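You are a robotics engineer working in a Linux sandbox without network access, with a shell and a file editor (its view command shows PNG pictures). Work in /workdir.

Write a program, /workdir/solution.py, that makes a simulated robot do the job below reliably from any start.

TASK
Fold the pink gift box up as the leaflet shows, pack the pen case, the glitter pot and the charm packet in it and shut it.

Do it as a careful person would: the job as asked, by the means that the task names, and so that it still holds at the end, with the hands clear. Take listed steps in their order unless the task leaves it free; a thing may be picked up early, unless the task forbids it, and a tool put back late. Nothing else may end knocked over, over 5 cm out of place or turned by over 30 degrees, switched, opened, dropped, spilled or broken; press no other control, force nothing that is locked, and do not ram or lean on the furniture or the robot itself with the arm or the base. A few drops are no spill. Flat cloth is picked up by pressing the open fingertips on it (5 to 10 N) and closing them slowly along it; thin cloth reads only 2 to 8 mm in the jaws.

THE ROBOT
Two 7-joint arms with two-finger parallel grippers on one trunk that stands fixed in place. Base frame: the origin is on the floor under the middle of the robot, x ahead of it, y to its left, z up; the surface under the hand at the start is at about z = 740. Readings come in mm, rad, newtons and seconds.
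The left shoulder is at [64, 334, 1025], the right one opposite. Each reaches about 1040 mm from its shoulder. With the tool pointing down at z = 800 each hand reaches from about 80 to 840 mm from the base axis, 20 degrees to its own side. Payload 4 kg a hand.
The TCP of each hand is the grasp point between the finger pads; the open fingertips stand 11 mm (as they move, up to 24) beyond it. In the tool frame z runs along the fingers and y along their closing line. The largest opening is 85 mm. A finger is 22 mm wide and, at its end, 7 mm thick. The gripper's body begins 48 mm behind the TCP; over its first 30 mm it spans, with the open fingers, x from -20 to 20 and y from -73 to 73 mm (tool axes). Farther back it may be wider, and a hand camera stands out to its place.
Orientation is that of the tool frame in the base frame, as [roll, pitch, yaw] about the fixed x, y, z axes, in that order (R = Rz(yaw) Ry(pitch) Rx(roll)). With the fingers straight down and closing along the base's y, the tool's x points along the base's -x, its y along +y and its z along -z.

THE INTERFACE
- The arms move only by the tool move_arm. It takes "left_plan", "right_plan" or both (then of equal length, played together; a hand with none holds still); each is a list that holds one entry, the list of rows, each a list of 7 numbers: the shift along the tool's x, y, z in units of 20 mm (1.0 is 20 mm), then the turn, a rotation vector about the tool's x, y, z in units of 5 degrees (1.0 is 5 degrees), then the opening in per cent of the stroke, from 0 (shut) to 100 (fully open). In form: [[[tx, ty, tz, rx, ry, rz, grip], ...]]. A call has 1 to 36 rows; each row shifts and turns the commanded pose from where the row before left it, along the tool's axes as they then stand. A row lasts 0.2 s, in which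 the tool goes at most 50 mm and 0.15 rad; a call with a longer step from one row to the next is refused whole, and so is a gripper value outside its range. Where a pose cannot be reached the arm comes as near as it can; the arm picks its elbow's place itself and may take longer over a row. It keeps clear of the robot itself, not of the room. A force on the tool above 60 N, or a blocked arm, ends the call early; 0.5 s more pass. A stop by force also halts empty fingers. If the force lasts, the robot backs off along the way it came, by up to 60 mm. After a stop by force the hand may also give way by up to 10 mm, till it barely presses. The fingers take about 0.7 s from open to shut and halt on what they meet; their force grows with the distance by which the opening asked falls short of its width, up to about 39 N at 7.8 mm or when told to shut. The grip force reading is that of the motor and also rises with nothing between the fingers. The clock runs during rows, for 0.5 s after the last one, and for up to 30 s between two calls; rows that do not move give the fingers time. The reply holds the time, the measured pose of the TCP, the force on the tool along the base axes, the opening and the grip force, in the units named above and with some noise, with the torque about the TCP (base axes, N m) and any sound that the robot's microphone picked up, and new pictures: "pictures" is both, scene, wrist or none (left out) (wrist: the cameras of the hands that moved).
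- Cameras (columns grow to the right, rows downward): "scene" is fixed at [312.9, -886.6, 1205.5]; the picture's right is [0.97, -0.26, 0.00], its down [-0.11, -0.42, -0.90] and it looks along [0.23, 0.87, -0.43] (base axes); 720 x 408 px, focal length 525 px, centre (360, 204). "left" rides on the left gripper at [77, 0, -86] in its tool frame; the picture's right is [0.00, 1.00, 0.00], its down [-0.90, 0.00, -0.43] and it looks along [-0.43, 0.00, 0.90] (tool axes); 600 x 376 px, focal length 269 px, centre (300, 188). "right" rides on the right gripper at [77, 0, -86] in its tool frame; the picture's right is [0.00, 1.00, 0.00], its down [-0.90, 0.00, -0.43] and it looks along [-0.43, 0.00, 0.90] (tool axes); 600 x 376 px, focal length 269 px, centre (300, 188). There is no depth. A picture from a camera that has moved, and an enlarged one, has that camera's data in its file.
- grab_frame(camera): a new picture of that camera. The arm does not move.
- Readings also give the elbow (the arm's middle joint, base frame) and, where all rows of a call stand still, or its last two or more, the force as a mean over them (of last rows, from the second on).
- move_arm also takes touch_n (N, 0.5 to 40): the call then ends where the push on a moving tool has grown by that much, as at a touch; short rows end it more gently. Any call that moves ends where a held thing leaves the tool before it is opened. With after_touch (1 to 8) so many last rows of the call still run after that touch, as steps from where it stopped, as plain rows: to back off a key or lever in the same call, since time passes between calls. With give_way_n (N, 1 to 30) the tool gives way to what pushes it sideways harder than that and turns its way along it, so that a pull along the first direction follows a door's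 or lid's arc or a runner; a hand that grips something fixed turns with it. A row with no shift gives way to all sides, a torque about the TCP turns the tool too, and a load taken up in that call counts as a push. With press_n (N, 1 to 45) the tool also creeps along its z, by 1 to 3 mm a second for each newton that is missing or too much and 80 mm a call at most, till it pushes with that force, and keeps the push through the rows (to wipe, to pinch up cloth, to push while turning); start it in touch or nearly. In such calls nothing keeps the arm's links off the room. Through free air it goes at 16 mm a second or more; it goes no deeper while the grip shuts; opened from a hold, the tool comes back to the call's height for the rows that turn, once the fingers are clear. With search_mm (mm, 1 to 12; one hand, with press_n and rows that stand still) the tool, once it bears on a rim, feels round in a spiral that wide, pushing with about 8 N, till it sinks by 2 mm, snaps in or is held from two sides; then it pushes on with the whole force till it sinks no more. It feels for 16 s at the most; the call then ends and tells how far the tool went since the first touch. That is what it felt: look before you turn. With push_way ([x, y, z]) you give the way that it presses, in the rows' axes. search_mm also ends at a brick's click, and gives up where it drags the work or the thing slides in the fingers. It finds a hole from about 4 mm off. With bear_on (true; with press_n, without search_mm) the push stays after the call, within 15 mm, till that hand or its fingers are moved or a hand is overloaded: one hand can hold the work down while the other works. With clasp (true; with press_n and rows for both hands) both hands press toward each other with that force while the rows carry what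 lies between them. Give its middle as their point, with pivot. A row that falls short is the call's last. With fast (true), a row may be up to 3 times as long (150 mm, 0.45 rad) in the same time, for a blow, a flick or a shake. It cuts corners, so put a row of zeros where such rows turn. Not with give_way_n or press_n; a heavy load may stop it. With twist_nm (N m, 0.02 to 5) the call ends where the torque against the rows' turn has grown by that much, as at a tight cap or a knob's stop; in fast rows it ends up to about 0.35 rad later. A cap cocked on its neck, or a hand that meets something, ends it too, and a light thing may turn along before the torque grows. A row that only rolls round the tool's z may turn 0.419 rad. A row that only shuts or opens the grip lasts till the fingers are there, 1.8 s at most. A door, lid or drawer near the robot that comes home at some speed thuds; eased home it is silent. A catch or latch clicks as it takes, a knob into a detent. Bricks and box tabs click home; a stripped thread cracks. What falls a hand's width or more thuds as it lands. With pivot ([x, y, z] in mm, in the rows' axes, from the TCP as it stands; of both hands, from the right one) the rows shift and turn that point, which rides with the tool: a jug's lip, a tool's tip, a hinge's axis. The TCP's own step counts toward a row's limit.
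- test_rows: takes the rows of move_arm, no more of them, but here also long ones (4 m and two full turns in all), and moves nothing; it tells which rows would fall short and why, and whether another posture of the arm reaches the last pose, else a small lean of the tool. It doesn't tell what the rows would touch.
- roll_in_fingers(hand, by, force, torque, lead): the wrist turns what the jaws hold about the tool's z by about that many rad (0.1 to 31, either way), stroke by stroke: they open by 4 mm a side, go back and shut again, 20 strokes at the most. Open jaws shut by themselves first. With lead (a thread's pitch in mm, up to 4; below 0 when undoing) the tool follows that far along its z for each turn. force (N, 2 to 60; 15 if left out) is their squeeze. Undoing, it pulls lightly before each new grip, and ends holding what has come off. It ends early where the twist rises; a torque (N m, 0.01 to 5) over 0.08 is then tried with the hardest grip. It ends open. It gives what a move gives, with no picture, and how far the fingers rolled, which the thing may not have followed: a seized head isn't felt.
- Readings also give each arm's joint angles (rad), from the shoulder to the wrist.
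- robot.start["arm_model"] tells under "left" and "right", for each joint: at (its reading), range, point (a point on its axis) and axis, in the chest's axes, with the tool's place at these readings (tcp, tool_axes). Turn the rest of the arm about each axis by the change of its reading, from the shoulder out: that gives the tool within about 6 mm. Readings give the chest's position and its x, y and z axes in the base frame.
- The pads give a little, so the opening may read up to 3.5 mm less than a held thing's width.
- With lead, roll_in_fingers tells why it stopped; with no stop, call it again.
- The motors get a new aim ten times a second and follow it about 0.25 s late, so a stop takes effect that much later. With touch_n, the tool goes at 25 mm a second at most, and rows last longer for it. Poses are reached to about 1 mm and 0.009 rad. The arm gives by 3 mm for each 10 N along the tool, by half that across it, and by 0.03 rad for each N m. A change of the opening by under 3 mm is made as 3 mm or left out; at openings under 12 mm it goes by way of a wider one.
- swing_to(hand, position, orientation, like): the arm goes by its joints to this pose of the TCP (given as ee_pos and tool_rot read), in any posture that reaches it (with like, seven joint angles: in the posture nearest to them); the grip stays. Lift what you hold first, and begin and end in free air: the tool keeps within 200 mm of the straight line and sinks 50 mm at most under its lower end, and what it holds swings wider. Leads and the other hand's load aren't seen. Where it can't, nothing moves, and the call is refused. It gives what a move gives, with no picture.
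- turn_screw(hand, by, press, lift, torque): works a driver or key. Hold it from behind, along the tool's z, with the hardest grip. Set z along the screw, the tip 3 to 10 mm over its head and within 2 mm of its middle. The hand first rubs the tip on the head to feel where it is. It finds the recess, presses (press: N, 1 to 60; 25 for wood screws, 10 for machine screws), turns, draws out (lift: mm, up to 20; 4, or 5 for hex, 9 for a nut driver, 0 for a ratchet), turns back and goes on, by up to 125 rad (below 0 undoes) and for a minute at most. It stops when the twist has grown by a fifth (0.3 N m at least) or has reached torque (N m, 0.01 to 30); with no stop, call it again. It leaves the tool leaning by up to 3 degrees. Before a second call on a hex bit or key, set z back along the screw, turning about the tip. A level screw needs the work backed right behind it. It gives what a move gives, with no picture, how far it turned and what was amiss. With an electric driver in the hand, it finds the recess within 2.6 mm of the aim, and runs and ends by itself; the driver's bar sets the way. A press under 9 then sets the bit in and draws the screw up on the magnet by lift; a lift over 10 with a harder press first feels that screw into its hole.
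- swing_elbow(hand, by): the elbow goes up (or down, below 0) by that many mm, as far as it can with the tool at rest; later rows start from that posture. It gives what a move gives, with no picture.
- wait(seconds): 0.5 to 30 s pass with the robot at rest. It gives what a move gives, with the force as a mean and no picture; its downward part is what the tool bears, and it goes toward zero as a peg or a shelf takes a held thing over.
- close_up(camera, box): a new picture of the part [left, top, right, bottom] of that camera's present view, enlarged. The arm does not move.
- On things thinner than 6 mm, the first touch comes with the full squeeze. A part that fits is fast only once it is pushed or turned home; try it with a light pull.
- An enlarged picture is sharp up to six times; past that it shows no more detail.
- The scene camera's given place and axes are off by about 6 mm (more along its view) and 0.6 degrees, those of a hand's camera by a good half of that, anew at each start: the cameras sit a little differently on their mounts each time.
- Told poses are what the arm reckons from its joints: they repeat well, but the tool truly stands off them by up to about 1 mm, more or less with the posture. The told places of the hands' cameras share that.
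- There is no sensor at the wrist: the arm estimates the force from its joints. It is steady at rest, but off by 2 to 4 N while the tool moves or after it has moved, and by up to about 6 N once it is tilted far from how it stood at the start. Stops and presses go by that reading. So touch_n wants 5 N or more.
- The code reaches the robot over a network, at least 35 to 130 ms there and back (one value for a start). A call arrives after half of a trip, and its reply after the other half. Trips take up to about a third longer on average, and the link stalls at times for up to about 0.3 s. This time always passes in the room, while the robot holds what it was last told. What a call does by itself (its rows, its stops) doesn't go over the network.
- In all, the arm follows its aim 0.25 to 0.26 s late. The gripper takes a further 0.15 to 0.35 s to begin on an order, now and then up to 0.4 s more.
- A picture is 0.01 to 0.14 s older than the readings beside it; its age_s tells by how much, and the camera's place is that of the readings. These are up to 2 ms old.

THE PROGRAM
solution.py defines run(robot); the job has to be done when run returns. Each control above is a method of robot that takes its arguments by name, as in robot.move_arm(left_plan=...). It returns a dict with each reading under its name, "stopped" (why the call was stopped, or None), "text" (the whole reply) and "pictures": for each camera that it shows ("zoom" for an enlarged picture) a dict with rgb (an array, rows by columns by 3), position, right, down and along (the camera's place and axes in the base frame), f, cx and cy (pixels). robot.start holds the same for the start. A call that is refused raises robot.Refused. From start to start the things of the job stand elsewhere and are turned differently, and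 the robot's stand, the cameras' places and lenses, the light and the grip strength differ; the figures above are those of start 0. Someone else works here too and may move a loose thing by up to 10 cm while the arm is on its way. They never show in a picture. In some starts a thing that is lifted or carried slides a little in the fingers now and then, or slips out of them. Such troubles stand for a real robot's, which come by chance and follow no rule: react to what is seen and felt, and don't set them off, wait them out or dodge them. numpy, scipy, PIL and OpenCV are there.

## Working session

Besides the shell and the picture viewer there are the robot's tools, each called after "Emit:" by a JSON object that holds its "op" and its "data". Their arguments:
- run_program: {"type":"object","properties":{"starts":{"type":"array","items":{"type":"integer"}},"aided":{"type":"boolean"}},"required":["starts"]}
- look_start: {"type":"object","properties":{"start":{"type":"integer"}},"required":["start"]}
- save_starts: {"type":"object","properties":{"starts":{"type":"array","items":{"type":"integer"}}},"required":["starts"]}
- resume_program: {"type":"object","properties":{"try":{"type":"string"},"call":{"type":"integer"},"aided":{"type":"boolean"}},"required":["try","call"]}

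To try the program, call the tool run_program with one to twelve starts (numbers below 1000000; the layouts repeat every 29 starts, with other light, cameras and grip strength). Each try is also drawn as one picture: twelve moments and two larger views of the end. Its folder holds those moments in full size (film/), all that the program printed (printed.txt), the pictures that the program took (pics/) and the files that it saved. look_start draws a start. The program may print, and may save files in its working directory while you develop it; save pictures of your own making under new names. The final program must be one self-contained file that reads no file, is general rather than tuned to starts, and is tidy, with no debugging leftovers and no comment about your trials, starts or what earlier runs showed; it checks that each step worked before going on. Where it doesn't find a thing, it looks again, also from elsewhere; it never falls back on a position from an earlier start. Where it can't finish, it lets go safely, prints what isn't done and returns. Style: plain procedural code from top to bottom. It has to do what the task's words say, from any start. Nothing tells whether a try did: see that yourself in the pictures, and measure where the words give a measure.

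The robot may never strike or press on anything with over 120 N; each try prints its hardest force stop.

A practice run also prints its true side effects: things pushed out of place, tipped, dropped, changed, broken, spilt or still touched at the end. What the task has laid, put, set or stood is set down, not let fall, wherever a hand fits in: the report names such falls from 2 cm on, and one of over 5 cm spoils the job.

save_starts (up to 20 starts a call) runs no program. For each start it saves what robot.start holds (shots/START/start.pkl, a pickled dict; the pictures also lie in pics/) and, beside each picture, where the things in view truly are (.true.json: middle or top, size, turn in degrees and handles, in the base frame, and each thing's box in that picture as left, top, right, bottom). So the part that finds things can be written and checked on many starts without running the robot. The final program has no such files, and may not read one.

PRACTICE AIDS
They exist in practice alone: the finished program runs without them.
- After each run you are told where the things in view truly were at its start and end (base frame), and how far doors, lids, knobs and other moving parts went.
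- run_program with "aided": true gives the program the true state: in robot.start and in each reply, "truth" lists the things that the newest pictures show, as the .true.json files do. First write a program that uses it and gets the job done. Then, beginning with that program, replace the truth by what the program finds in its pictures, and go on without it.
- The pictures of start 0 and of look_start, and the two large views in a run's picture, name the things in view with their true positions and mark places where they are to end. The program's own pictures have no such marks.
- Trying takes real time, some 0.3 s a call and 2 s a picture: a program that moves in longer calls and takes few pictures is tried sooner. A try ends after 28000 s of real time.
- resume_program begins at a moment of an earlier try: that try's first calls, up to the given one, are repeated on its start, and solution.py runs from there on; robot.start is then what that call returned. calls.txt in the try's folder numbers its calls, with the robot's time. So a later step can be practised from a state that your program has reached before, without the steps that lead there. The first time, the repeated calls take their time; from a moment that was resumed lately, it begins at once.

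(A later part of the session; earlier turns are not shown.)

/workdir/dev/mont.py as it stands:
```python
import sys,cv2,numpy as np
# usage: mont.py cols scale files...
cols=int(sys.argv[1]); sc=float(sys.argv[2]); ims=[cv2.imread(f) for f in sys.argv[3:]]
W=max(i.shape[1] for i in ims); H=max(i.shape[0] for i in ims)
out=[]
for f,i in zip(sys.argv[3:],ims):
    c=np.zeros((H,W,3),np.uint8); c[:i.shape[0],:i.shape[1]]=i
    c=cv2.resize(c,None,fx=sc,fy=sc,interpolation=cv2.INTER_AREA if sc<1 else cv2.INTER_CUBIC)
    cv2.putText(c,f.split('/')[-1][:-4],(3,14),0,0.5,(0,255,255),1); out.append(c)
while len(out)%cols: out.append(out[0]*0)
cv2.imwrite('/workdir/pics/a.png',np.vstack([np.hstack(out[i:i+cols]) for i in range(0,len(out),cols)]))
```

```bash
cd /workdir && cat src/p2.py
```

```text
# ---------------------------------------------------------------- seeing

def make_view(picture, hand=None):
    """A picture's camera data, and which of its pixels have which of the job's colours.

    Its "evidence" is positive on the thing sought, at first the box, and negative on the ground."""
    rgb = cv2.GaussianBlur(picture["rgb"].astype(np.float32), (0, 0), 0.7)
    red, green, blue = cv2.split(rgb)
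    r = (red - green) / (red + green + 20)
    b = (blue - green) / (blue + green + 20)
    lit = (np.maximum(red, green) > 60) | (np.abs(r) > 0.05)
    table = lit & (r > -0.15) & (r < -0.005) & (b > -0.17) & (b < 0.03)
    bluish = np.median((b - r)[table]) + 0.07 if table.any() else 0.1
    teal = (r < -0.15) & (b > -0.12) | lit & (r < -0.04) & (b - r > bluish)
    table &= ~teal
    pink = lit & (r > 0.015) & (b > -0.03 - 0.3 * r) & (b < 0.6 * r + 0.02)
    return {
        "hand": hand,
        "mount": mount.get(hand, np.zeros(6)),
        "position": np.array(picture["position"]),
        "axes": np.array([picture["right"], picture["down"], picture["along"]]),
        "f": picture["f"],
        "centre": np.array([picture["cx"], picture["cy"]]) - 0.5,
        "lit": lit,
        "tint": np.dstack([r, b]),
        "colour": rgb - rgb.mean(axis=2, keepdims=True),
        "table": table,
        "pink": pink,
        "evidence": pink.astype(np.float32) - table,
        "teal": teal,
        "purple": (r > 0.015) & (b > np.where(lit, 0.05, 0.2)) & (b > 0.9 * r),
        "yellow": lit & (r > -0.005) & (b < -0.04 - 0.6 * r),
    }


def project(view, points):
    axes = Rotation.from_rotvec(view["mount"][3:], degrees=True).as_matrix() @ view["axes"]
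    seen = (points - view["position"]) @ axes.T - view["mount"][:3]
    return view["centre"] + view["f"] * seen[..., :2] / np.maximum(seen[..., 2:], 20.0)


def sample(image, pixels):
    """The image's values at rows of pixel positions; zero outside it."""
    return cv2.remap(image.astype(np.float32), np.float32(pixels), None, cv2.INTER_LINEAR)


def silhouette(view, solids):
    mask = np.zeros(view["pink"].shape, np.uint8)
    for solid in solids:
        hull = cv2.convexHull(np.int32(np.round(16 * project(view, solid))))
        cv2.fillConvexPoly(mask, hull, 1, shift=4)
    return mask


def outline_points(view, solids):
    """Points along the solids' joint outline, as blends of their corners, and the outward normals."""
    corners = project(view, np.vstack(solids))
    blends, normals, first = [], [], 0
    for solid in solids:
        own = corners[first:first + len(solid)]
        hull = first + cv2.convexHull(np.float32(own), returnPoints=False).ravel()
        for i, j in zip(hull, np.roll(hull, -1)):
            edge = corners[j] - corners[i]
            count = min(int(np.linalg.norm(edge) / 3 + 0.5), 100)
            for share in (np.arange(count) + 0.5) / max(count, 1):
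                blend = np.zeros(len(corners))
                blend[[i, j]] = 1 - share, share
                blends.append(blend)
                normals.append(unit(np.array([edge[1], -edge[0]])))
        first += len(solid)
    blends, normals = np.reshape(blends, (-1, len(corners))), np.reshape(normals, (-1, 2))
    if len(blends):
        beside = [blends @ corners + offset * normals for offset in (2.5, 5, 8)]
        free = sample(1 - silhouette(view, solids), beside).min(axis=0) > 0.9
        blends, normals = blends[free], normals[free]
    return blends, normals


def match_edges(view, solids, reach):
    """Seek the picture's edge within `reach` pixels of each outline point.

    Gives the points that found one, their normals, the edges' places along those normals, and
    how many points the picture bears out and contradicts where they lie now."""
    blends, normals = outline_points(view, solids)
    if not len(blends):
        return blends, normals, np.zeros(0), 0, 0
    pixels = blends @ project(view, np.vstack(solids))

    def across(image, offsets):
        return sample(view[image], pixels[:, None] + np.atleast_2d(offsets)[..., None] * normals[:, None])

    offsets = np.arange(-reach - 3, reach + 3.1, 0.5)
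    profile = across("evidence", offsets)
    sums = np.cumsum(profile, axis=1)
    inside = (sums[:, 5:-7] + profile[:, :-12] - sums[:, :-12]) / 6
    outside = (sums[:, 12:] - sums[:, 6:-6]) / 6
    offsets = offsets[6:-6]
    strength = np.where((inside > 0.2) & (outside < -0.5), inside - outside - 0.02 * np.abs(offsets), -9)
    found = strength.max(axis=1) > -9
    edges = offsets[strength.argmax(axis=1)]

    # The edge lies where the colour has changed halfway.
    colours = across("colour", edges[:, None] + np.arange(-4.75, 5, 0.5))
    colours -= colours[:, -3:].mean(axis=1, keepdims=True)
    change = colours[:, :3].mean(axis=1, keepdims=True)
    shares = np.sum(colours * change, axis=2) / (np.sum(change ** 2, axis=2) + 1e-6)
    edges += np.clip(0.5 * np.clip(shares, 0, 1).sum(axis=1) - 5, -2.5, 2.5)

    within, beyond = across("evidence", [-3.5, 3.5]).T
    goes_on = (beyond > 0.6) & (np.abs(np.diff(across("tint", [-3.5, 3.5]), axis=1)).sum(axis=(1, 2)) < 0.03)
    agreed, denied = np.sum((within > 0.2) & (beyond < -0.5)), np.sum((within < -0.5) | goes_on)
    return blends[found], normals[found], ((pixels * normals).sum(axis=1) + edges)[found], agreed, denied


def fit(state, spreads, shape, views, calibrate=False):
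    """Adjust the state's entries named in `spreads` till the shape's outline lies on the pictures'.

    With `calibrate`, the hand cameras' mounts are adjusted as well. Gives the new state, the
    views, and each view's counts of outline points borne out and contradicted."""
    def unpack(x):
        trial = {**state, **{key: state[key] + spreads[key] * x[i] for i, key in enumerate(spreads)}}
        mounts = dict(zip(BOTH, x[len(spreads):].reshape(-1, 6) * [3.0, 3.0, 6.0, 0.4, 0.4, 0.4]))
        seen = [{**view, "mount": mounts.get(view["hand"], view["mount"])} for view in views]
        return trial, seen, [place(trial, solid) for solid in shape(trial)]

    def misfit(x):
        _, seen, solids = unpack(x)
        corners = np.vstack(solids)
        gaps = [((blends @ project(view, corners)) * normals).sum(axis=1) - targets
                for view, (blends, normals, targets, _, _) in zip(seen, matches)]
        return np.concatenate([0.6 * np.arcsinh(np.concatenate(gaps) / 0.7), x])

    x = np.zeros(len(spreads) + 12 * calibrate)
    for reach in (14, 8, 4, 3):
        _, seen, solids = unpack(x)
        matches = [match_edges(view, solids, reach) for view in seen]
        x = least_squares(misfit, x, max_nfev=12).x
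    return *unpack(x)[:2], np.array([match[3:] for match in matches])


def scan(state, layers, reach, pitch, turns):
    """The place, on a grid around the state's, at which the layers' points gather the most evidence.

    A layer is a view, a map of it and points in the thing's own frame."""
    steps = np.arange(-reach, reach + 1, pitch)
    shifts = np.array([[(dx, dy, 0.0)] for dx in steps for dy in steps])
    best, best_score = state, -np.inf
    for yaw in state["yaw"] + np.array(turns, float):
        scores = sum(sample(image, project(view, place({**state, "yaw": yaw}, points) + shifts)).mean(axis=1)
                     for view, image, points in layers)
        if scores.max() > best_score:
            dx, dy, _ = shifts[scores.argmax(), 0]
            best, best_score = {**state, "x": state["x"] + dx, "y": state["y"] + dy, "yaw": yaw}, scores.max()
    return best


def scan_box(views, reach, turns):
    points = np.vstack([mix * solid[:len(solid) // 2] + (1 - mix) * solid.mean(axis=0)
                        for solid in box_solids(box) for mix in (0.4, 0.85)])
    box.update(scan(box, [(view, view["evidence"], points) for view in views], reach, 10, turns))


def scan_creases(views, ranges):
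    """Set the named creases to those of their angles at which the box covers the pictures' pink best."""
    def score(angles):
        solids = [place(box, solid) for solid in box_solids({**box, **dict(zip(ranges, angles))})]
        cover = sum(np.sum(view["evidence"][silhouette(view, solids) > 0]) for view in views)
        return cover - 0.5 * sum(abs(angle - box.get(name, 0.0)) for name, angle in zip(ranges, angles))

    box.update(zip(ranges, map(float, max(itertools.product(*ranges.values()), key=score))))


def fit_box(views, calibrate=False):
    """Refine the box's place and its bent creases; tells whether the pictures bear the result out."""
    spreads = {"x": 20.0, "y": 20.0, "yaw": 10.0, **{name: 3.0 for name in PANELS if box.get(name)}}
    state, views, counts = fit(box, spreads, box_solids, views, calibrate)
    agreed, denied = counts.T
    if agreed.sum() < 50 or np.any(denied > 0.25 * agreed + 10):
        return False
    box.update(state)
    for view in views:
        mount[view["hand"]][:] = view["mount"]
    return True


def locate_box(views):
    """Find the box where it was, or else near by, and the creases in doubt; tells whether that worked."""
    before = dict(box)
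    for searches in (0, 2):
        for _ in range(max(searches, 1)):
            if searches:
                scan_box(views, 120, range(-40, 41, 4))
            for ranges in doubts:
                scan_creases(views, ranges)
        if fit_box(views):
            doubts.clear()
            return True
        box.clear()
        box.update(before)
    return False


def item_view(view, colour):
    """The view with evidence for a small thing, which may lie on the table or in the box.

    Labels and glare leave parts of such a thing without its colour, so those count a little."""
    covered = silhouette(view, [place(box, solid) for solid in box_solids(box)])
    margin = np.ones((9, 9))
    card, redness = view["pink"] & (cv2.dilate(covered, margin) > 0), view["tint"][..., 0]
    if card.any():
        card &= redness > 0.45 * np.median(redness[card])
    ground = card | view["table"] & (cv2.erode(covered, margin) == 0)
    evidence = np.select([view[colour], ground, ~view["lit"]], [1.0, -1.0, -0.55], 0.4)
    rival = np.any([view[other] for other, _ in ITEMS.values() if other != colour], axis=0)
    return {**view, "ground": ground, "rival": rival, "evidence": evidence.astype(np.float32)}


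def item_likeness(name, state, views):
    """How well the pictures show a thing of the item's colour and size lying free here; 0 if they don't."""
    colour, corners = ITEMS[name]
    counts = np.zeros(8)
    for view in views:
        inside, near, far = (silhouette(view, [place(state, corners + np.sign(corners) * [grown, grown, 0])]) > 0
                             for grown in (0, 5, 16))
        around = far & ~near
        counts += [np.sum(inside & mask) for mask in (True, view[colour], view["rival"], view["evidence"] > 0)] \
            + [np.sum(around & mask) for mask in (True, view[colour], view["ground"], view["evidence"] < 0)]
    area, coloured, rival, filled, border, spilt, ground, free = counts
    if coloured > max(0.05 * area, rival, 6 * spilt) and filled > 0.55 * area and min(free, 2 * ground) > 0.65 * border:
        return filled / area + ground / border - 3 * spilt / coloured
    return 0.0


def patches(view, colour, largest):
    """The area and the place on the table of each patch of that colour, up to the largest area."""
    _, _, stats, centres = cv2.connectedComponentsWithStats(view[colour].astype(np.uint8))
    rays = np.c_[(centres - view["centre"]) / view["f"], np.ones(len(centres))] @ view["axes"]
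    depths = (TABLE + 15 - view["position"][2]) / np.minimum(rays[:, 2], -0.05)
    areas = stats[:, cv2.CC_STAT_AREA] * (depths / view["f"]) ** 2 / np.maximum(-rays[:, 2], 0.05)
    places = view["position"] + depths[:, None] * rays
    return [(area, x, y) for area, (x, y, _) in zip(areas[1:], places[1:]) if 60 < area < largest]


def spot_item(name, near, reach, views):
    """The item's place within `reach` of a given one, or None if the pictures don't show it."""
    colour, corners = ITEMS[name]
    length, width, height = corners.max(axis=0)
    is_round = len(corners) > 8
    rim = np.array([heading(angle) for angle in range(0, 360, 15)])
    if not is_round:
        rim /= np.abs(rim).max(axis=1, keepdims=True)
    inside = np.vstack([rim * [length - inset, width - inset, 0] + height * Z for inset in (2.5, 9)])
    around = rim * [length + 9, width + 9, 0] + height / 2 * Z
    views = [item_view(view, colour) for view in views]
    layers = [(view, view["evidence"] - 1.4 * view["rival"], inside) for view in views]
    layers += [(view, view["ground"], around) for view in views]
    turns = [0] if is_round else range(-90, 90, 5) if length > width else range(-45, 45, 9)
    spreads = {"x": 10.0, "y": 10.0} if is_round else {"x": 10.0, "y": 10.0, "yaw": 8.0}
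    candidates = [(area, x, y) for view in views for area, x, y in patches(view, colour, 12 * length * width)
                  if np.hypot(x - near["x"], y - near["y"]) < reach]
    best, best_likeness = None, 0.0
    for _, x, y in sorted(candidates, reverse=True)[:8]:
        state = scan({**near, "x": x, "y": y}, layers, length, 4, turns)
        state = fit(state, spreads, lambda _: [corners], views)[0]
        likeness = item_likeness(name, state, views)
        if likeness > best_likeness:
            best, best_likeness = state, likeness
    return best


def table_edge(views):
    """The x of the table's front edge before the box."""
    ahead = box["x"] - np.arange(100.0, 400.0, 2.0)
    lanes = np.array([[(x, box["y"] + dy, TABLE) for x in ahead] for dy in range(-200, 201, 20)])
    green = np.max([sample(view["table"], project(view, lanes)) for view in views], axis=0) > 0.5
    green = cv2.erode(green.astype(np.uint8), np.ones((1, 5)))
    ends = [ahead[np.flatnonzero(lane)[-1]] - 4 for lane in green if lane.any()]
    if len(ends) < 5:
        raise Trouble("the table's edge is not to be seen")
    return np.median(ends)
```

```bash
cd /workdir && cat dev/hooks.py dev/lg.sh && sed -n '/def raise_front/,/def set_crease/p' src_043/p4.py; ls runs | tail -20
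```

```text
# ======== dev hooks
import pickle as _pk, time as _tm
np.set_printoptions(precision=1,suppress=True,linewidth=200)
_T={}; _N=[0]; _K={}
import builtins as _b
def print(*a):
    with open('log.txt','a') as f: _b.print(*a,file=f)
def _truth(r):
    for e in r.get('truth',[]) or []: _T[e['name'].replace('pink gift box ','')]=e
_note=note
def note(reply):
    _truth(reply); _note(reply)
    for l in reply['text'].split('\n'):
        if l.startswith('heard') or 'reach' in l or 'short' in l: print('   TEXT',l[:200])
def take_views(hands):
    out=[]
    for hand in hands:
        r=robot.grab_frame(camera=NAME[hand]); _truth(r); out.append(make_view(r['pictures'][NAME[hand]],hand)); out[-1]['pic']=r['pictures'][NAME[hand]]
    return out
def _save(kind,views,**k):
    _N[0]+=1
    _pk.dump(dict(kind=kind,pics=[({**v['pic'],'rgb':cv2.imencode('.png',v['pic']['rgb'])[1]},v['hand']) for v in views if 'pic' in v],box=dict(box),mount={h:m.copy() for h,m in mount.items()},T=dict(_T),**k),open(f'v{_N[0]:03d}.pkl','wb'))
_short=lambda k:''.join(w[0] for w in k.split()).upper() if ' ' in k else k
_fit_box=fit_box
def fit_box(views,calibrate=False):
    _save('box',views,calibrate=calibrate); ok=_fit_box(views,calibrate); tb=true_box(_T) if _T else None
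    s=f"  v{_N[0]} t={reading['t']:.0f} n={len(views)} {'ok' if ok else 'BAD'} ({box['x']:.0f},{box['y']:.0f},{box['yaw']:.1f})"
    if tb:
        s+=' err '+str(np.array([box[k]-tb[k] for k in('x','y','yaw')]))
    for k in PANELS:
        now=(box.get(k,0),tb.get(k,0) if tb else 0)
        if max(abs(np.array(now)-_K.get(k,(0,0))))>2.5: s+=f" {_short(k)}={now[0]:.0f}"+(f"/{now[1]:.0f}" if tb else ''); _K[k]=now
    print(s)
    if calibrate: print('   mount',mount[1].round(2).tolist(),mount[-1].round(2).tolist())
    return ok
_spot=spot_item
def spot_item(name,near,reach,views):
    _save('item',views,name=name,near=near,reach=reach); r=_spot(name,near,reach,views)
    s=f"  v{_N[0]} {name} "+(f"({r['x']:.0f},{r['y']:.0f},{r['yaw']:.0f})" if r else 'NONE')
    if r and name in _T: t=_T[name]; s+=f" err {r['x']-t['centre'][0]:.1f} {r['y']-t['centre'][1]:.1f} {(r['yaw']-t['yaw']+45)%90-45:.1f} z={t['centre'][2]:.0f} tilt={t['tilt']}"
    print(s); return r
def _wrap(n,show=False):
    f=globals()[n]
    def g(*a,**k):
        r=f(*a,**k)
        if show: print(f'   {n} ->',np.round(r,1))
        else: print(f"   {n} done t={reading['t']:.0f}",_angles(),'w',opening(1),opening(-1))
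        return r
    globals()[n]=g
_A={}
def _angles():
    ch={_short(k):e['now'] for k,e in _T.items() if 'now' in e and abs(e['now']-_A.get(_short(k),0))>2}; _A.update(ch); return ch
for n in('bite','table_edge','clear_lane'): _wrap(n,True)
for n in('raise_front','roll_inner_wall','press_tabs'): _wrap(n)
_attempt=attempt
def attempt(what,step,*a):
    _pk.dump(dict(aim=aim,box=box,mount=mount,items=items,doubts=doubts,t=reading['t'],clicks=reading.get('clicks',0)),open(f"state_{what.replace(' ','_')}.pkl",'wb'))
    print('==',what,f"t={reading['t']:.1f}",[round(float(x)) if not isinstance(x,str) else x for x in a]); _attempt(what,step,*a)
# scene snapshots and true state during chosen steps
_W=[None,0]
def _snap(tag):
    r=robot.grab_frame(camera='scene'); p=r['pictures']['scene']; T={}
    for e in r.get('truth',[]) or []: T[e['name'].replace('pink gift box ','')]=e
    _T.update(T); _W[1]+=1
    c=project(make_view(p),place(box,[[20,0,70]]))[0].astype(int); im=np.pad(p['rgb'],((150,150),(150,150),(0,0)))[c[1]+150-85:c[1]+150+65,c[0]+150-110:c[0]+150+110]
    cv2.imwrite(f's{_W[1]:02d}.png',cv2.resize(im[...,::-1],None,fx=1.8,fy=1.8,interpolation=cv2.INTER_CUBIC))
    b=T.get('pink gift box'); pos=(*(local(box,b['centre'])[:2]).round(0),round(b['yaw']+90-box['yaw'])) if b else ''
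    print(f"   s{_W[1]} {tag} t={reading['t']:.0f}",*pos,_angles(),'F',force(1).round(0),force(-1).round(0))
import sys as _sys
_mh=move_hands
def move_hands(paths,**k):
    f=_sys._getframe(1)
    if f.f_code.co_name=='move': f=f.f_back
    try: _mh(paths,**k)
    finally:
        if f.f_code.co_name in _SNAP: _snap(f'{f.f_code.co_name}:{f.f_lineno-f.f_code.co_firstlineno}')
_SNAP=('shut_lid','push_lid_up')
_pick=pick
def pick(name,hand):
    r=_pick(name,hand); print('   gripped',name,round(opening(hand),1),'lean',r); return r
# lg.sh run-prefix [grep pattern]
for d in /workdir/runs/$1*; do echo "#### $(basename $d)"; if [ -n "$2" ]; then grep -E "$2" $d/log.txt; else cat $d/log.txt; fi | cut -c1-200; done
def raise_front(hand, v):
    """Lift the front wall by the inner wall's edge till it stands and the inner wall points inward."""
    crease, axes = np.array([-128, v, 0.0]), tool(U)
    travel(hand, tip([-170, v, 130], axes))
    if box.get("front wall", 0.0) < 25:
        depth = bite(hand, crease, -U, 49, axes)
        lifting = [(49 - depth + (depth - 4) * (angle / 65) ** 2, angle) for angle in np.linspace(0, 65, 18)]
        move(hand, [finger_at(crease, -U, axes, radius * cos(angle), radius * sin(angle))
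                    for radius, angle in lifting], step=10)
    standing = [(np.interp(angle, [33, 60], [79, 77]), angle) for angle in np.linspace(33, 116, 21)]
    move(hand, [against([-76.7 - radius * cos(angle), v, 1.4 + radius * sin(angle)], U, axes)
                for radius, angle in standing], step=12)


def roll_inner_wall(hand, v):
    """Roll the inner wall down with one open finger, then pinch both walls so that the tabs pass."""
    facing = np.array([sin(156), 0, cos(156)])
    move(hand, [against([-45, v, 68.7], facing, tool(heading(hand * angle))) for angle in np.linspace(0, 90, 13)])
    axes = outward(hand)

    def inner_pad(u, up, width):
        return tip([u, v, up], axes, y=hand * width / 2, width=width)

    move(hand, [inner_pad(-45, 71.2, width) for width in (10, 25, 40, 55, 70)], still=2)
    rolling = [inner_pad(-69.7 + radius * sin(angle) + 1.4 * cos(angle), 48.5 - radius * cos(angle) + 1.4 * sin(angle),
                         width) for angle, radius, width in np.linspace([90, 30, 70], [35, 41, 48], 9)]
    move(hand, [inner_pad(-42, 60, 70)] + rolling, step=15, still=2)
    for u, up, width in ((-50, 12, 36), (-54, 11, 26)):
        move(hand, [inner_pad(u, up, width)], step=3, still=2)
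    for u, width in ((-69, 18), (-71, 10), (-73, 0)):
        move(hand, [(tip([u, v, 11], axes, width=15)[0], axes, width)], step=3, still=3)
    if opening(hand) < 2:
        raise Trouble("the front wall is not in the fingers")


def press_tabs(hand, push):
    """Press on the front wall's top with that force, to drive the tabs into their slots."""
    def over(up):
        return against([-73, hand * 60, up], -Z, outward(hand, 25))

    move(hand, [over(75), over(60)], still=3)
    rest = force(hand)
    for up in range(47, 26, -3):
        move(hand, [over(up)], step=3, still=2)
        if force(hand)[2] - rest[2] > push:
            break
    wait(3)
    move(hand, [over(75)], step=15)


def fold_front():
    """Stand the front wall up and roll the inner wall over the ears till both tabs click home."""
    hand = -near_hand()
    hold(-hand, [35, -hand * 25, CARD], outward(-hand, 25), 38, -40)
    doubts.append({"front wall": range(0, 91, 15), "wall top": (0, 45, 90), "inner wall": (0, 20, 90)})
    raise_front(hand, hand * 25)
    roll_inner_wall(hand, hand * 25)
    ease_off(-hand)
    move(-hand, [shifted(-hand, 68 * Z)])
    for push in (28, 36, 42):
        # A loose pinch keeps the tabs over their slots and lets them slide.
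        move(hand, [shifted(hand, width=8)], still=4)
        press_tabs(-hand, push)
        if reading["clicks"] >= 2:
            break
        move(hand, [shifted(hand, width=0)], still=6)
    for width in (16, 34):
        move(hand, [shifted(hand, width=width)], still=3)
    move(hand, [shifted(hand, 70 * Z)], step=10)
    box.update({"front wall": 90.0, "wall top": 90.0, "inner wall": 90.0})
    move(-hand, [shifted(-hand, [0, -hand * 70, 55])])
    look(BOTH, 0)
    return reading["clicks"] >= 2 and box["front wall"] >= 75


def set_crease(hand, name, along, length, axes, way_in, top, dwell, least):
039_start12
040_start12
041_start1
041_start9
042_start0
042_start6
042_start9
043_start0
043_start2
043_start3
043_start5
043_start6
043_start7
043_start9
044_start2
045_start6
046_start9
047_start6
048_start6
049_start6
```

```bash
cd /workdir && bash dev/lg.sh 049 | cut -c1-220
```

```text
#### 049_start6
  v1 t=294 n=1 ok (550,38,1.6) err [-0.  -0.9  0.1] LS=92/88 LFE=98/101 LBE=98/95 RS=92/87 RFE=102/96 RBE=96/93
   bite -> 13.3
   s1 raise_front:18 t=313 4.0 1.0 0 {'RS': 87.3, 'LS': 88.2, 'RFE': 95.7, 'LBE': 94.9, 'LFE': 100.7, 'RBE': 93.1, 'FW': 26.5, 'WT': 43.7, 'IW': 13.5} F [ 3.  1. 30.] [-3.  1.  0.]
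   s2 raise_front:20 t=315 4.0 1.0 0 {'FW': 6.5, 'WT': 17.6, 'IW': 0.0} F [ 3.  1. 30.] [-0.  0.  0.]
  v2 t=315 n=1 ok (553,39,2.5) err [-1.1  0.4  0.1] FW=5/6 WT=22/18
   s3 raise_front:24 t=319 1.0 -0.0 -1 {} F [ 3.  1. 30.] [ 0. -1.  0.]
   s4 raise_front:25 t=327 1.0 -0.0 -1 {'RFE': 104.8, 'LFE': 105.2, 'FW': 91.1, 'WT': 51.5, 'IW': 9.7} F [ 3.  1. 30.] [-6.  1.  3.]
   raise_front done t=327 {} w 0.0 0.0
   s5 roll_inner_wall:10 t=330 1.0 -0.0 -1 {'RFE': 101.9, 'LFE': 102.4, 'WT': 53.7} F [ 3.  1. 30.] [-1. -0.  5.]
   s6 roll_inner_wall:11 t=333 1.0 -0.0 -1 {'RFE': 98.8, 'WT': 46.5, 'IW': 6.3} F [ 3.  1. 30.] [-1.  1.  5.]
   s7 roll_inner_wall:12 t=337 1.0 -0.0 0 {'WT': 55.2} F [ 3.  1. 30.] [-3. -0.  4.]
   s8 roll_inner_wall:13 t=339 1.0 -0.0 0 {'WT': 83.1, 'IW': 8.4} F [ 3.  1. 30.] [-0.  0.  8.]
   s9 roll_inner_wall:14 t=342 1.0 -0.0 -1 {'RS': 91.5, 'LS': 91.6, 'RFE': 91.7, 'LFE': 91.9, 'WT': 99.0, 'IW': 56.8} F [ 3.  1. 30.] [ 1.  0. 15.]
   s10 roll_inner_wall:15 t=344 1.0 -0.0 -1 {} F [ 3.  1. 30.] [ 2. -0. 15.]
   s11 roll_inner_wall:17 t=345 1.0 -0.0 -1 {'RFE': 89.6, 'LFE': 89.7, 'FW': 88.7, 'IW': 59.7} F [ 3.  1. 31.] [ 5. -0. 14.]
   s12 roll_inner_wall:17 t=347 1.0 -0.0 -1 {} F [ 3.  1. 30.] [ 7.  1. 14.]
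   s13 roll_inner_wall:17 t=348 1.0 -0.0 -1 {} F [ 2.  1. 31.] [10.  1. 12.]
   roll_inner_wall done t=348 {} w 0.0 38.1
   press_tabs done t=370 {} w 0.0 35.8
   press_tabs done t=390 {} w 0.0 31.7
   press_tabs done t=410 {'WT': 95.2, 'IW': 64.3} w 0.0 15.7
   press_tabs done t=428 {'WT': 91.9, 'IW': 69.1} w 0.0 15.4
   press_tabs done t=446 {} w 0.0 15.7
  v3 t=461 n=2 ok (551,37,2.6) err [ 0.3 -0.6  0. ] FW=52/52 WT=92/57 IW=0/42 LS=95/92 LFE=98/90 RS=95/92 RFE=102/90
RESULT False
```

```bash
cd /workdir && bash dev/lg.sh 04[0-3] 'raise_front done|roll_inner_wall done|press_tabs|heard.*click' | cut -c1-170; bash dev/lg.sh 04[578] 's[0-9]+ |press_tabs|click' | cut -c1-170
```

```text
#### 040_start12
#### 041_start1
   raise_front done t=310 {'LFE': 95.8, 'LS': 87.9, 'IW': 18.1, 'WT': 64.6, 'FW': 73.5, 'RBE': 93.6, 'RS': 88.0, 'LBE': 93.1, 'RFE': 98.0}
   roll_inner_wall done t=333 {'LFE': 89.6, 'LS': 91.5, 'IW': 106.3, 'WT': 72.4, 'FW': 89.7, 'RS': 91.5, 'RFE': 89.6}
   TEXT heard: click, click
   press_tabs done t=348 {'IW': 92.5, 'WT': 86.6}
#### 041_start9
#### 042_start0
   raise_front done t=304 {'LFE': 95.9, 'FW': 81.0, 'WT': 20.6, 'LS': 87.8, 'IW': 57.5, 'LBE': 93.6, 'RFE': 98.5, 'RS': 88.2, 'RBE': 93.3}
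   roll_inner_wall done t=327 {'LFE': 88.9, 'FW': 52.1, 'WT': 28.1, 'LS': 90.5, 'IW': 77.0, 'RFE': 89.0, 'RS': 90.5}
   press_tabs done t=341 {'LFE': 96.0, 'RFE': 98.6}
   press_tabs done t=355 {}
   press_tabs done t=369 {'FW': 50.0}
   raise_front done t=404 {}
   raise_front done t=475 {'FW': 17.4, 'WT': 79.3, 'IW': 20.2}
#### 042_start6
   raise_front done t=318 {'LFE': 94.2, 'IW': 40.1, 'WT': 31.2, 'FW': 83.8, 'LS': 88.1, 'RS': 87.9, 'RBE': 100.3, 'RFE': 101.7, 'LBE': 92.3}
   roll_inner_wall done t=341 {'LFE': 89.6, 'IW': 102.8, 'WT': 76.1, 'FW': 89.6, 'LS': 90.2, 'RS': 90.2, 'RFE': 89.6}
   TEXT heard: click, click
   press_tabs done t=355 {'IW': 88.4, 'WT': 90.8}
#### 042_start9
#### 043_start0
   raise_front done t=303 {'LFE': 101.4, 'FW': 74.0, 'WT': 67.0, 'LS': 87.8, 'IW': 15.5, 'LBE': 98.5, 'RFE': 97.6, 'RS': 88.7, 'RBE': 92.3}
   raise_front done t=370 {'FW': 20.7, 'WT': 93.1, 'IW': 5.7}
   raise_front done t=438 {'RS': 85.7}
#### 043_start2
   raise_front done t=318 {'RFE': 96.0, 'IW': 16.4, 'WT': 67.1, 'LBE': 93.1, 'RS': 88.6, 'FW': 72.4, 'LS': 88.5, 'LFE': 95.1, 'RBE': 93.1}
   roll_inner_wall done t=333 {'RFE': 89.6, 'IW': 110.4, 'WT': 69.7, 'RS': 91.7, 'FW': 90.0, 'LS': 91.6, 'LFE': 89.6}
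   TEXT heard: click, click
   press_tabs done t=350 {'IW': 97.0, 'WT': 83.5}
#### 043_start3
   raise_front done t=298 {'LBE': 92.3, 'LS': 88.0, 'LFE': 96.1, 'RBE': 97.5, 'RS': 92.0, 'FW': 85.4, 'WT': 23.0, 'RFE': 100.7, 'IW': 49.0}
   roll_inner_wall done t=314 {'LFE': 90.0, 'FW': 90.6, 'WT': 57.3, 'RFE': 89.9, 'IW': 122.0}
   press_tabs done t=329 {'WT': 70.3, 'IW': 109.8}
   TEXT heard: click, click
   press_tabs done t=349 {'WT': 83.1, 'IW': 97.4}
#### 043_start5
   raise_front done t=310 {'LBE': 93.0, 'LS': 88.3, 'RS': 87.7, 'LFE': 96.2, 'RBE': 92.6, 'RFE': 94.8, 'FW': 82.9, 'WT': 24.2, 'IW': 52.1}
   roll_inner_wall done t=326 {'LFE': 90.0, 'RFE': 90.0, 'FW': 90.7, 'WT': 54.6, 'IW': 123.8}
   TEXT heard: click, click
   press_tabs done t=342 {'WT': 82.6, 'IW': 97.9}
#### 043_start6
   raise_front done t=316 {'LFE': 100.7, 'IW': 15.5, 'WT': 67.4, 'FW': 72.0, 'LS': 88.3, 'RS': 87.3, 'RBE': 93.1, 'RFE': 95.7, 'LBE': 94.6}
   roll_inner_wall done t=332 {'IW': 52.8, 'WT': 115.4, 'FW': -0.1, 'RS': 83.8, 'RFE': 92.4}
   press_tabs done t=352 {'LFE': 104.7, 'IW': 40.4, 'WT': 127.4, 'FW': 8.0, 'LS': 92.0, 'RFE': 100.9}
   press_tabs done t=372 {'LFE': 94.4, 'IW': 26.7, 'WT': 87.9, 'FW': 11.9}
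   press_tabs done t=392 {}
   raise_front done t=451 {'RFE': 95.9}
   raise_front done t=526 {'LFE': 100.6}
   roll_inner_wall done t=541 {'IW': 53.5, 'WT': 120.9, 'FW': -0.1, 'RS': 80.4}
   press_tabs done t=561 {'IW': 27.9, 'WT': 88.0, 'FW': 11.6, 'RFE': 99.7}
   press_tabs done t=581 {}
   press_tabs done t=600 {}
#### 043_start7
   raise_front done t=313 {'RBE': 93.8, 'RS': 88.4, 'LFE': 94.8, 'IW': 22.0, 'WT': 44.4, 'FW': 85.7, 'LS': 88.4, 'LBE': 92.0, 'RFE': 96.6}
   roll_inner_wall done t=329 {'RS': 90.5, 'LFE': 89.6, 'IW': 109.8, 'WT': 70.3, 'FW': 90.0, 'LS': 90.5, 'RFE': 89.6}
   TEXT heard: click, click
   press_tabs done t=348 {'IW': 96.8, 'WT': 83.7}
#### 043_start9
   raise_front done t=339 {'RFE': 99.6, 'LBE': 92.7, 'RS': 91.8, 'LS': 87.8, 'WT': 58.5, 'IW': 17.3, 'FW': 79.3, 'RBE': 63.0, 'LFE': 96.2}
   roll_inner_wall done t=354 {'RFE': 89.6, 'LS': 90.5, 'WT': 70.6, 'IW': 109.6, 'FW': 90.0, 'LFE': 89.6}
   press_tabs done t=374 {'WT': 78.9, 'IW': 101.6}
   TEXT heard: click, click
   press_tabs done t=392 {'WT': 93.8, 'IW': 86.7}
#### 045_start6
   s1 raise_front:7 t=312 3.0 -0.0 1 {'RS': 87.3, 'LS': 88.2, 'RFE': 95.7, 'LBE': 96.4, 'LFE': 100.7, 'RBE': 93.1, 'WT': 18.8, 'IW': 43.1} F [ 5.  1. 31.] [-7. -1.  6.]
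   s2 raise_front:10 t=317 3.0 -0.0 1 {'FW': 76.0, 'IW': 61.8} F [ 5.  1. 31.] [-1.  2.  3.]
   s3 roll_inner_wall:10 t=320 3.0 -0.0 1 {'FW': 82.4, 'IW': 57.7} F [ 5.  1. 32.] [-1.  1.  4.]
   s4 roll_inner_wall:11 t=323 3.0 -0.0 1 {'FW': 77.6, 'IW': 62.2} F [ 5.  1. 31.] [1. 0. 4.]
   s5 roll_inner_wall:12 t=325 3.0 -0.0 1 {'RS': 90.9, 'LS': 92.0, 'FW': 70.7, 'IW': 102.4} F [ 5.  1. 31.] [-1. -2.  8.]
   s6 roll_inner_wall:13 t=329 3.0 -0.0 1 {'FW': 81.8, 'WT': 14.5, 'IW': 107.3} F [ 5.  1. 31.] [-3. -0.  8.]
   s7 roll_inner_wall:14 t=331 2.0 -0.0 1 {'FW': 86.7, 'WT': 4.3, 'IW': 119.2} F [ 5.  1. 31.] [ 1. -5. 34.]
   s8 roll_inner_wall:15 t=333 2.0 -0.0 1 {'FW': 89.0, 'IW': 121.5} F [ 5.  1. 31.] [-1. -5. 35.]
   s9 roll_inner_wall:17 t=334 2.0 1.0 1 {'RFE': 97.8, 'WT': 11.2} F [ 5.  1. 31.] [ 1. -5. 34.]
   s10 roll_inner_wall:17 t=336 2.0 1.0 0 {'RFE': 95.1, 'LFE': 96.2, 'IW': 126.7} F [ 5.  1. 31.] [ 4. -4. 28.]
   s11 roll_inner_wall:17 t=338 2.0 1.0 0 {'RFE': 90.3, 'LFE': 90.3, 'WT': 33.9, 'IW': 132.7} F [ 4.  2. 31.] [ 4. -1. 12.]
   press_tabs done t=358 {'WT': 68.2, 'IW': 111.7}
   press_tabs done t=381 {}
   press_tabs done t=405 {}
#### 047_start6
   s1 raise_front:7 t=309 3.0 1.0 0 {'RS': 87.3, 'LS': 88.3, 'RFE': 95.7, 'LBE': 94.8, 'LFE': 100.7, 'RBE': 93.1, 'FW': 2.9} F [ 4.  2. 31.] [-14.  -1.   2.]
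   s2 raise_front:7 t=310 4.0 1.0 0 {'WT': 8.9, 'IW': 8.5} F [ 4.  2. 31.] [-14.  -2.   3.]
   s3 raise_front:7 t=312 4.0 1.0 0 {'WT': 15.3, 'IW': 14.5} F [ 4.  2. 31.] [-12.  -1.   4.]
   s4 raise_front:7 t=313 4.0 1.0 0 {'WT': 33.9} F [ 4.  2. 31.] [-8. -1.  3.]
   s5 raise_front:7 t=315 4.0 1.0 0 {'FW': 8.9, 'WT': 54.9} F [ 4.  2. 31.] [-3. -0.  2.]
   s6 raise_front:7 t=316 4.0 1.0 0 {'FW': 17.3, 'WT': 69.4} F [ 4.  2. 31.] [-3.  2.  1.]
   s7 raise_front:7 t=318 4.0 1.0 0 {'FW': 29.3, 'WT': 78.1, 'IW': 12.2} F [ 4.  2. 31.] [-2.  1.  1.]
   s8 raise_front:7 t=319 4.0 1.0 0 {'FW': 43.6, 'WT': 82.0} F [ 4.  2. 31.] [-2.  1.  2.]
   s9 raise_front:7 t=321 4.0 1.0 1 {'FW': 17.4, 'WT': 41.6, 'IW': 0.1} F [ 4.  2. 31.] [-1. -0.  0.]
   s10 raise_front:7 t=323 4.0 1.0 1 {} F [ 4.  2. 31.] [-0. -0.  0.]
   s11 roll_inner_wall:10 t=326 4.0 1.0 1 {} F [ 4.  2. 31.] [ 0. -0.  0.]
   s12 roll_inner_wall:11 t=329 4.0 1.0 1 {} F [ 4.  2. 31.] [0. 0. 1.]
   s13 roll_inner_wall:12 t=331 4.0 1.0 1 {'FW': 4.5, 'WT': 28.3} F [ 4.  2. 31.] [-0. -0.  2.]
   s14 roll_inner_wall:13 t=335 4.0 1.0 1 {'FW': 12.4, 'WT': 31.5} F [ 4.  2. 31.] [-0.  1.  1.]
   s15 roll_inner_wall:14 t=337 4.0 1.0 1 {} F [ 3.  2. 31.] [ 0. -0.  1.]
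   s16 roll_inner_wall:15 t=339 4.0 1.0 1 {} F [ 3.  2. 31.] [ 1. -1.  0.]
   s17 roll_inner_wall:17 t=340 3.0 1.0 1 {} F [ 3.  2. 32.] [ 1. -0.  0.]
   s18 roll_inner_wall:17 t=342 3.0 1.0 1 {'RFE': 92.1} F [ 3.  2. 32.] [ 1. -1.  0.]
   s19 roll_inner_wall:17 t=343 3.0 1.0 1 {'RFE': 86.9} F [ 3.  2. 31.] [ 0. -1.  1.]
   press_tabs done t=364 {'LS': 92.0, 'LFE': 104.4} w 0.0 9.9
   press_tabs done t=383 {'RFE': 89.4} w 0.0 8.0
   press_tabs done t=403 {} w 0.0 9.9
   press_tabs done t=423 {} w 0.0 8.0
   press_tabs done t=443 {} w 0.0 12.2
#### 048_start6
   s1 raise_front:7 t=310 4.0 1.0 1 {'RS': 87.3, 'LS': 88.2, 'RFE': 95.7, 'LBE': 96.3, 'LFE': 100.7, 'RBE': 93.1, 'FW': 3.9, 'WT': 16.4, 'IW': 14.7} F [ 5.  1. 30.] [-12.
   s2 raise_front:7 t=312 4.0 1.0 1 {'FW': 7.8, 'WT': 37.6} F [ 4.  1. 31.] [-6. -1.  2.]
   s3 raise_front:7 t=314 4.0 1.0 1 {'FW': 22.0, 'WT': 48.8} F [ 4.  1. 31.] [-3. -0.  2.]
   s4 raise_front:7 t=315 4.0 1.0 1 {'FW': 33.5, 'WT': 59.4} F [ 4.  1. 31.] [-3.  0.  2.]
   s5 raise_front:7 t=317 4.0 1.0 1 {'FW': 36.9, 'WT': 77.3, 'IW': 11.9} F [ 4.  1. 31.] [-3.  2.  2.]
   s6 raise_front:7 t=319 4.0 1.0 1 {'FW': 15.0, 'WT': 42.5, 'IW': -0.1} F [ 4.  1. 31.] [0. 1. 1.]
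   s7 raise_front:7 t=320 4.0 1.0 1 {} F [ 4.  2. 31.] [-0. -0.  0.]
   s8 roll_inner_wall:10 t=324 4.0 1.0 1 {} F [ 4.  1. 31.] [ 0.  0. -0.]
   s9 roll_inner_wall:11 t=327 4.0 1.0 1 {} F [ 4.  1. 31.] [-1.  1.  0.]
   s10 roll_inner_wall:12 t=329 4.0 1.0 1 {'FW': 4.3, 'WT': 28.8} F [ 4.  1. 31.] [0. 1. 1.]
   s11 roll_inner_wall:13 t=333 4.0 1.0 1 {'FW': 10.7, 'WT': 31.5} F [ 4.  1. 31.] [-0.  1.  2.]
   s12 roll_inner_wall:14 t=336 4.0 1.0 1 {} F [ 4.  2. 31.] [-0.  0.  0.]
   s13 roll_inner_wall:15 t=337 4.0 1.0 1 {} F [ 4.  2. 32.] [-1.  0.  0.]
   s14 roll_inner_wall:17 t=338 4.0 1.0 1 {} F [ 4.  2. 32.] [-1.  0.  0.]
   s15 roll_inner_wall:17 t=340 4.0 1.0 1 {'RFE': 92.4} F [ 4.  2. 32.] [-0. -0.  0.]
   s16 roll_inner_wall:17 t=341 4.0 1.0 1 {'RFE': 87.1} F [ 4.  2. 32.] [0. 0. 0.]
   s17 trouble t=341 4.0 1.0 1 {} F [ 4.  2. 32.] [0. 0. 0.]grep: /workdir/runs/040_start12/log.txt: No such file or directory
```

```bash
cd /workdir && ls runs/049_start6 runs/049_start6/film | head -50; python3 dev/mont.py 4 1.0 runs/049_start6/s0[4-9].png runs/049_start6/s1[03].png; tail -40 runs/049_start6/calls.txt | head -5
```

```text
runs/049_start6:
calls.txt
film
film.png
log.txt
pics
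printed.txt
s01.png
s02.png
s03.png
s04.png
s05.png
s06.png
s07.png
s08.png
s09.png
s10.png
s11.png
s12.png
s13.png
solution.py
v001.pkl
v002.pkl
v003.pkl

runs/049_start6/film:
00_277s.png
01_313s.png
02_315s.png
03_327s.png
04_333s.png
05_339s.png
06_343s.png
07_345s.png
08_348s.png
09_389s.png
10_431s.png
11_461s.png
173 400.1 s move_arm
174 401.3 s move_arm
175 402.5 s move_arm
176 403.6 s move_arm
177 404.8 s move_arm
```

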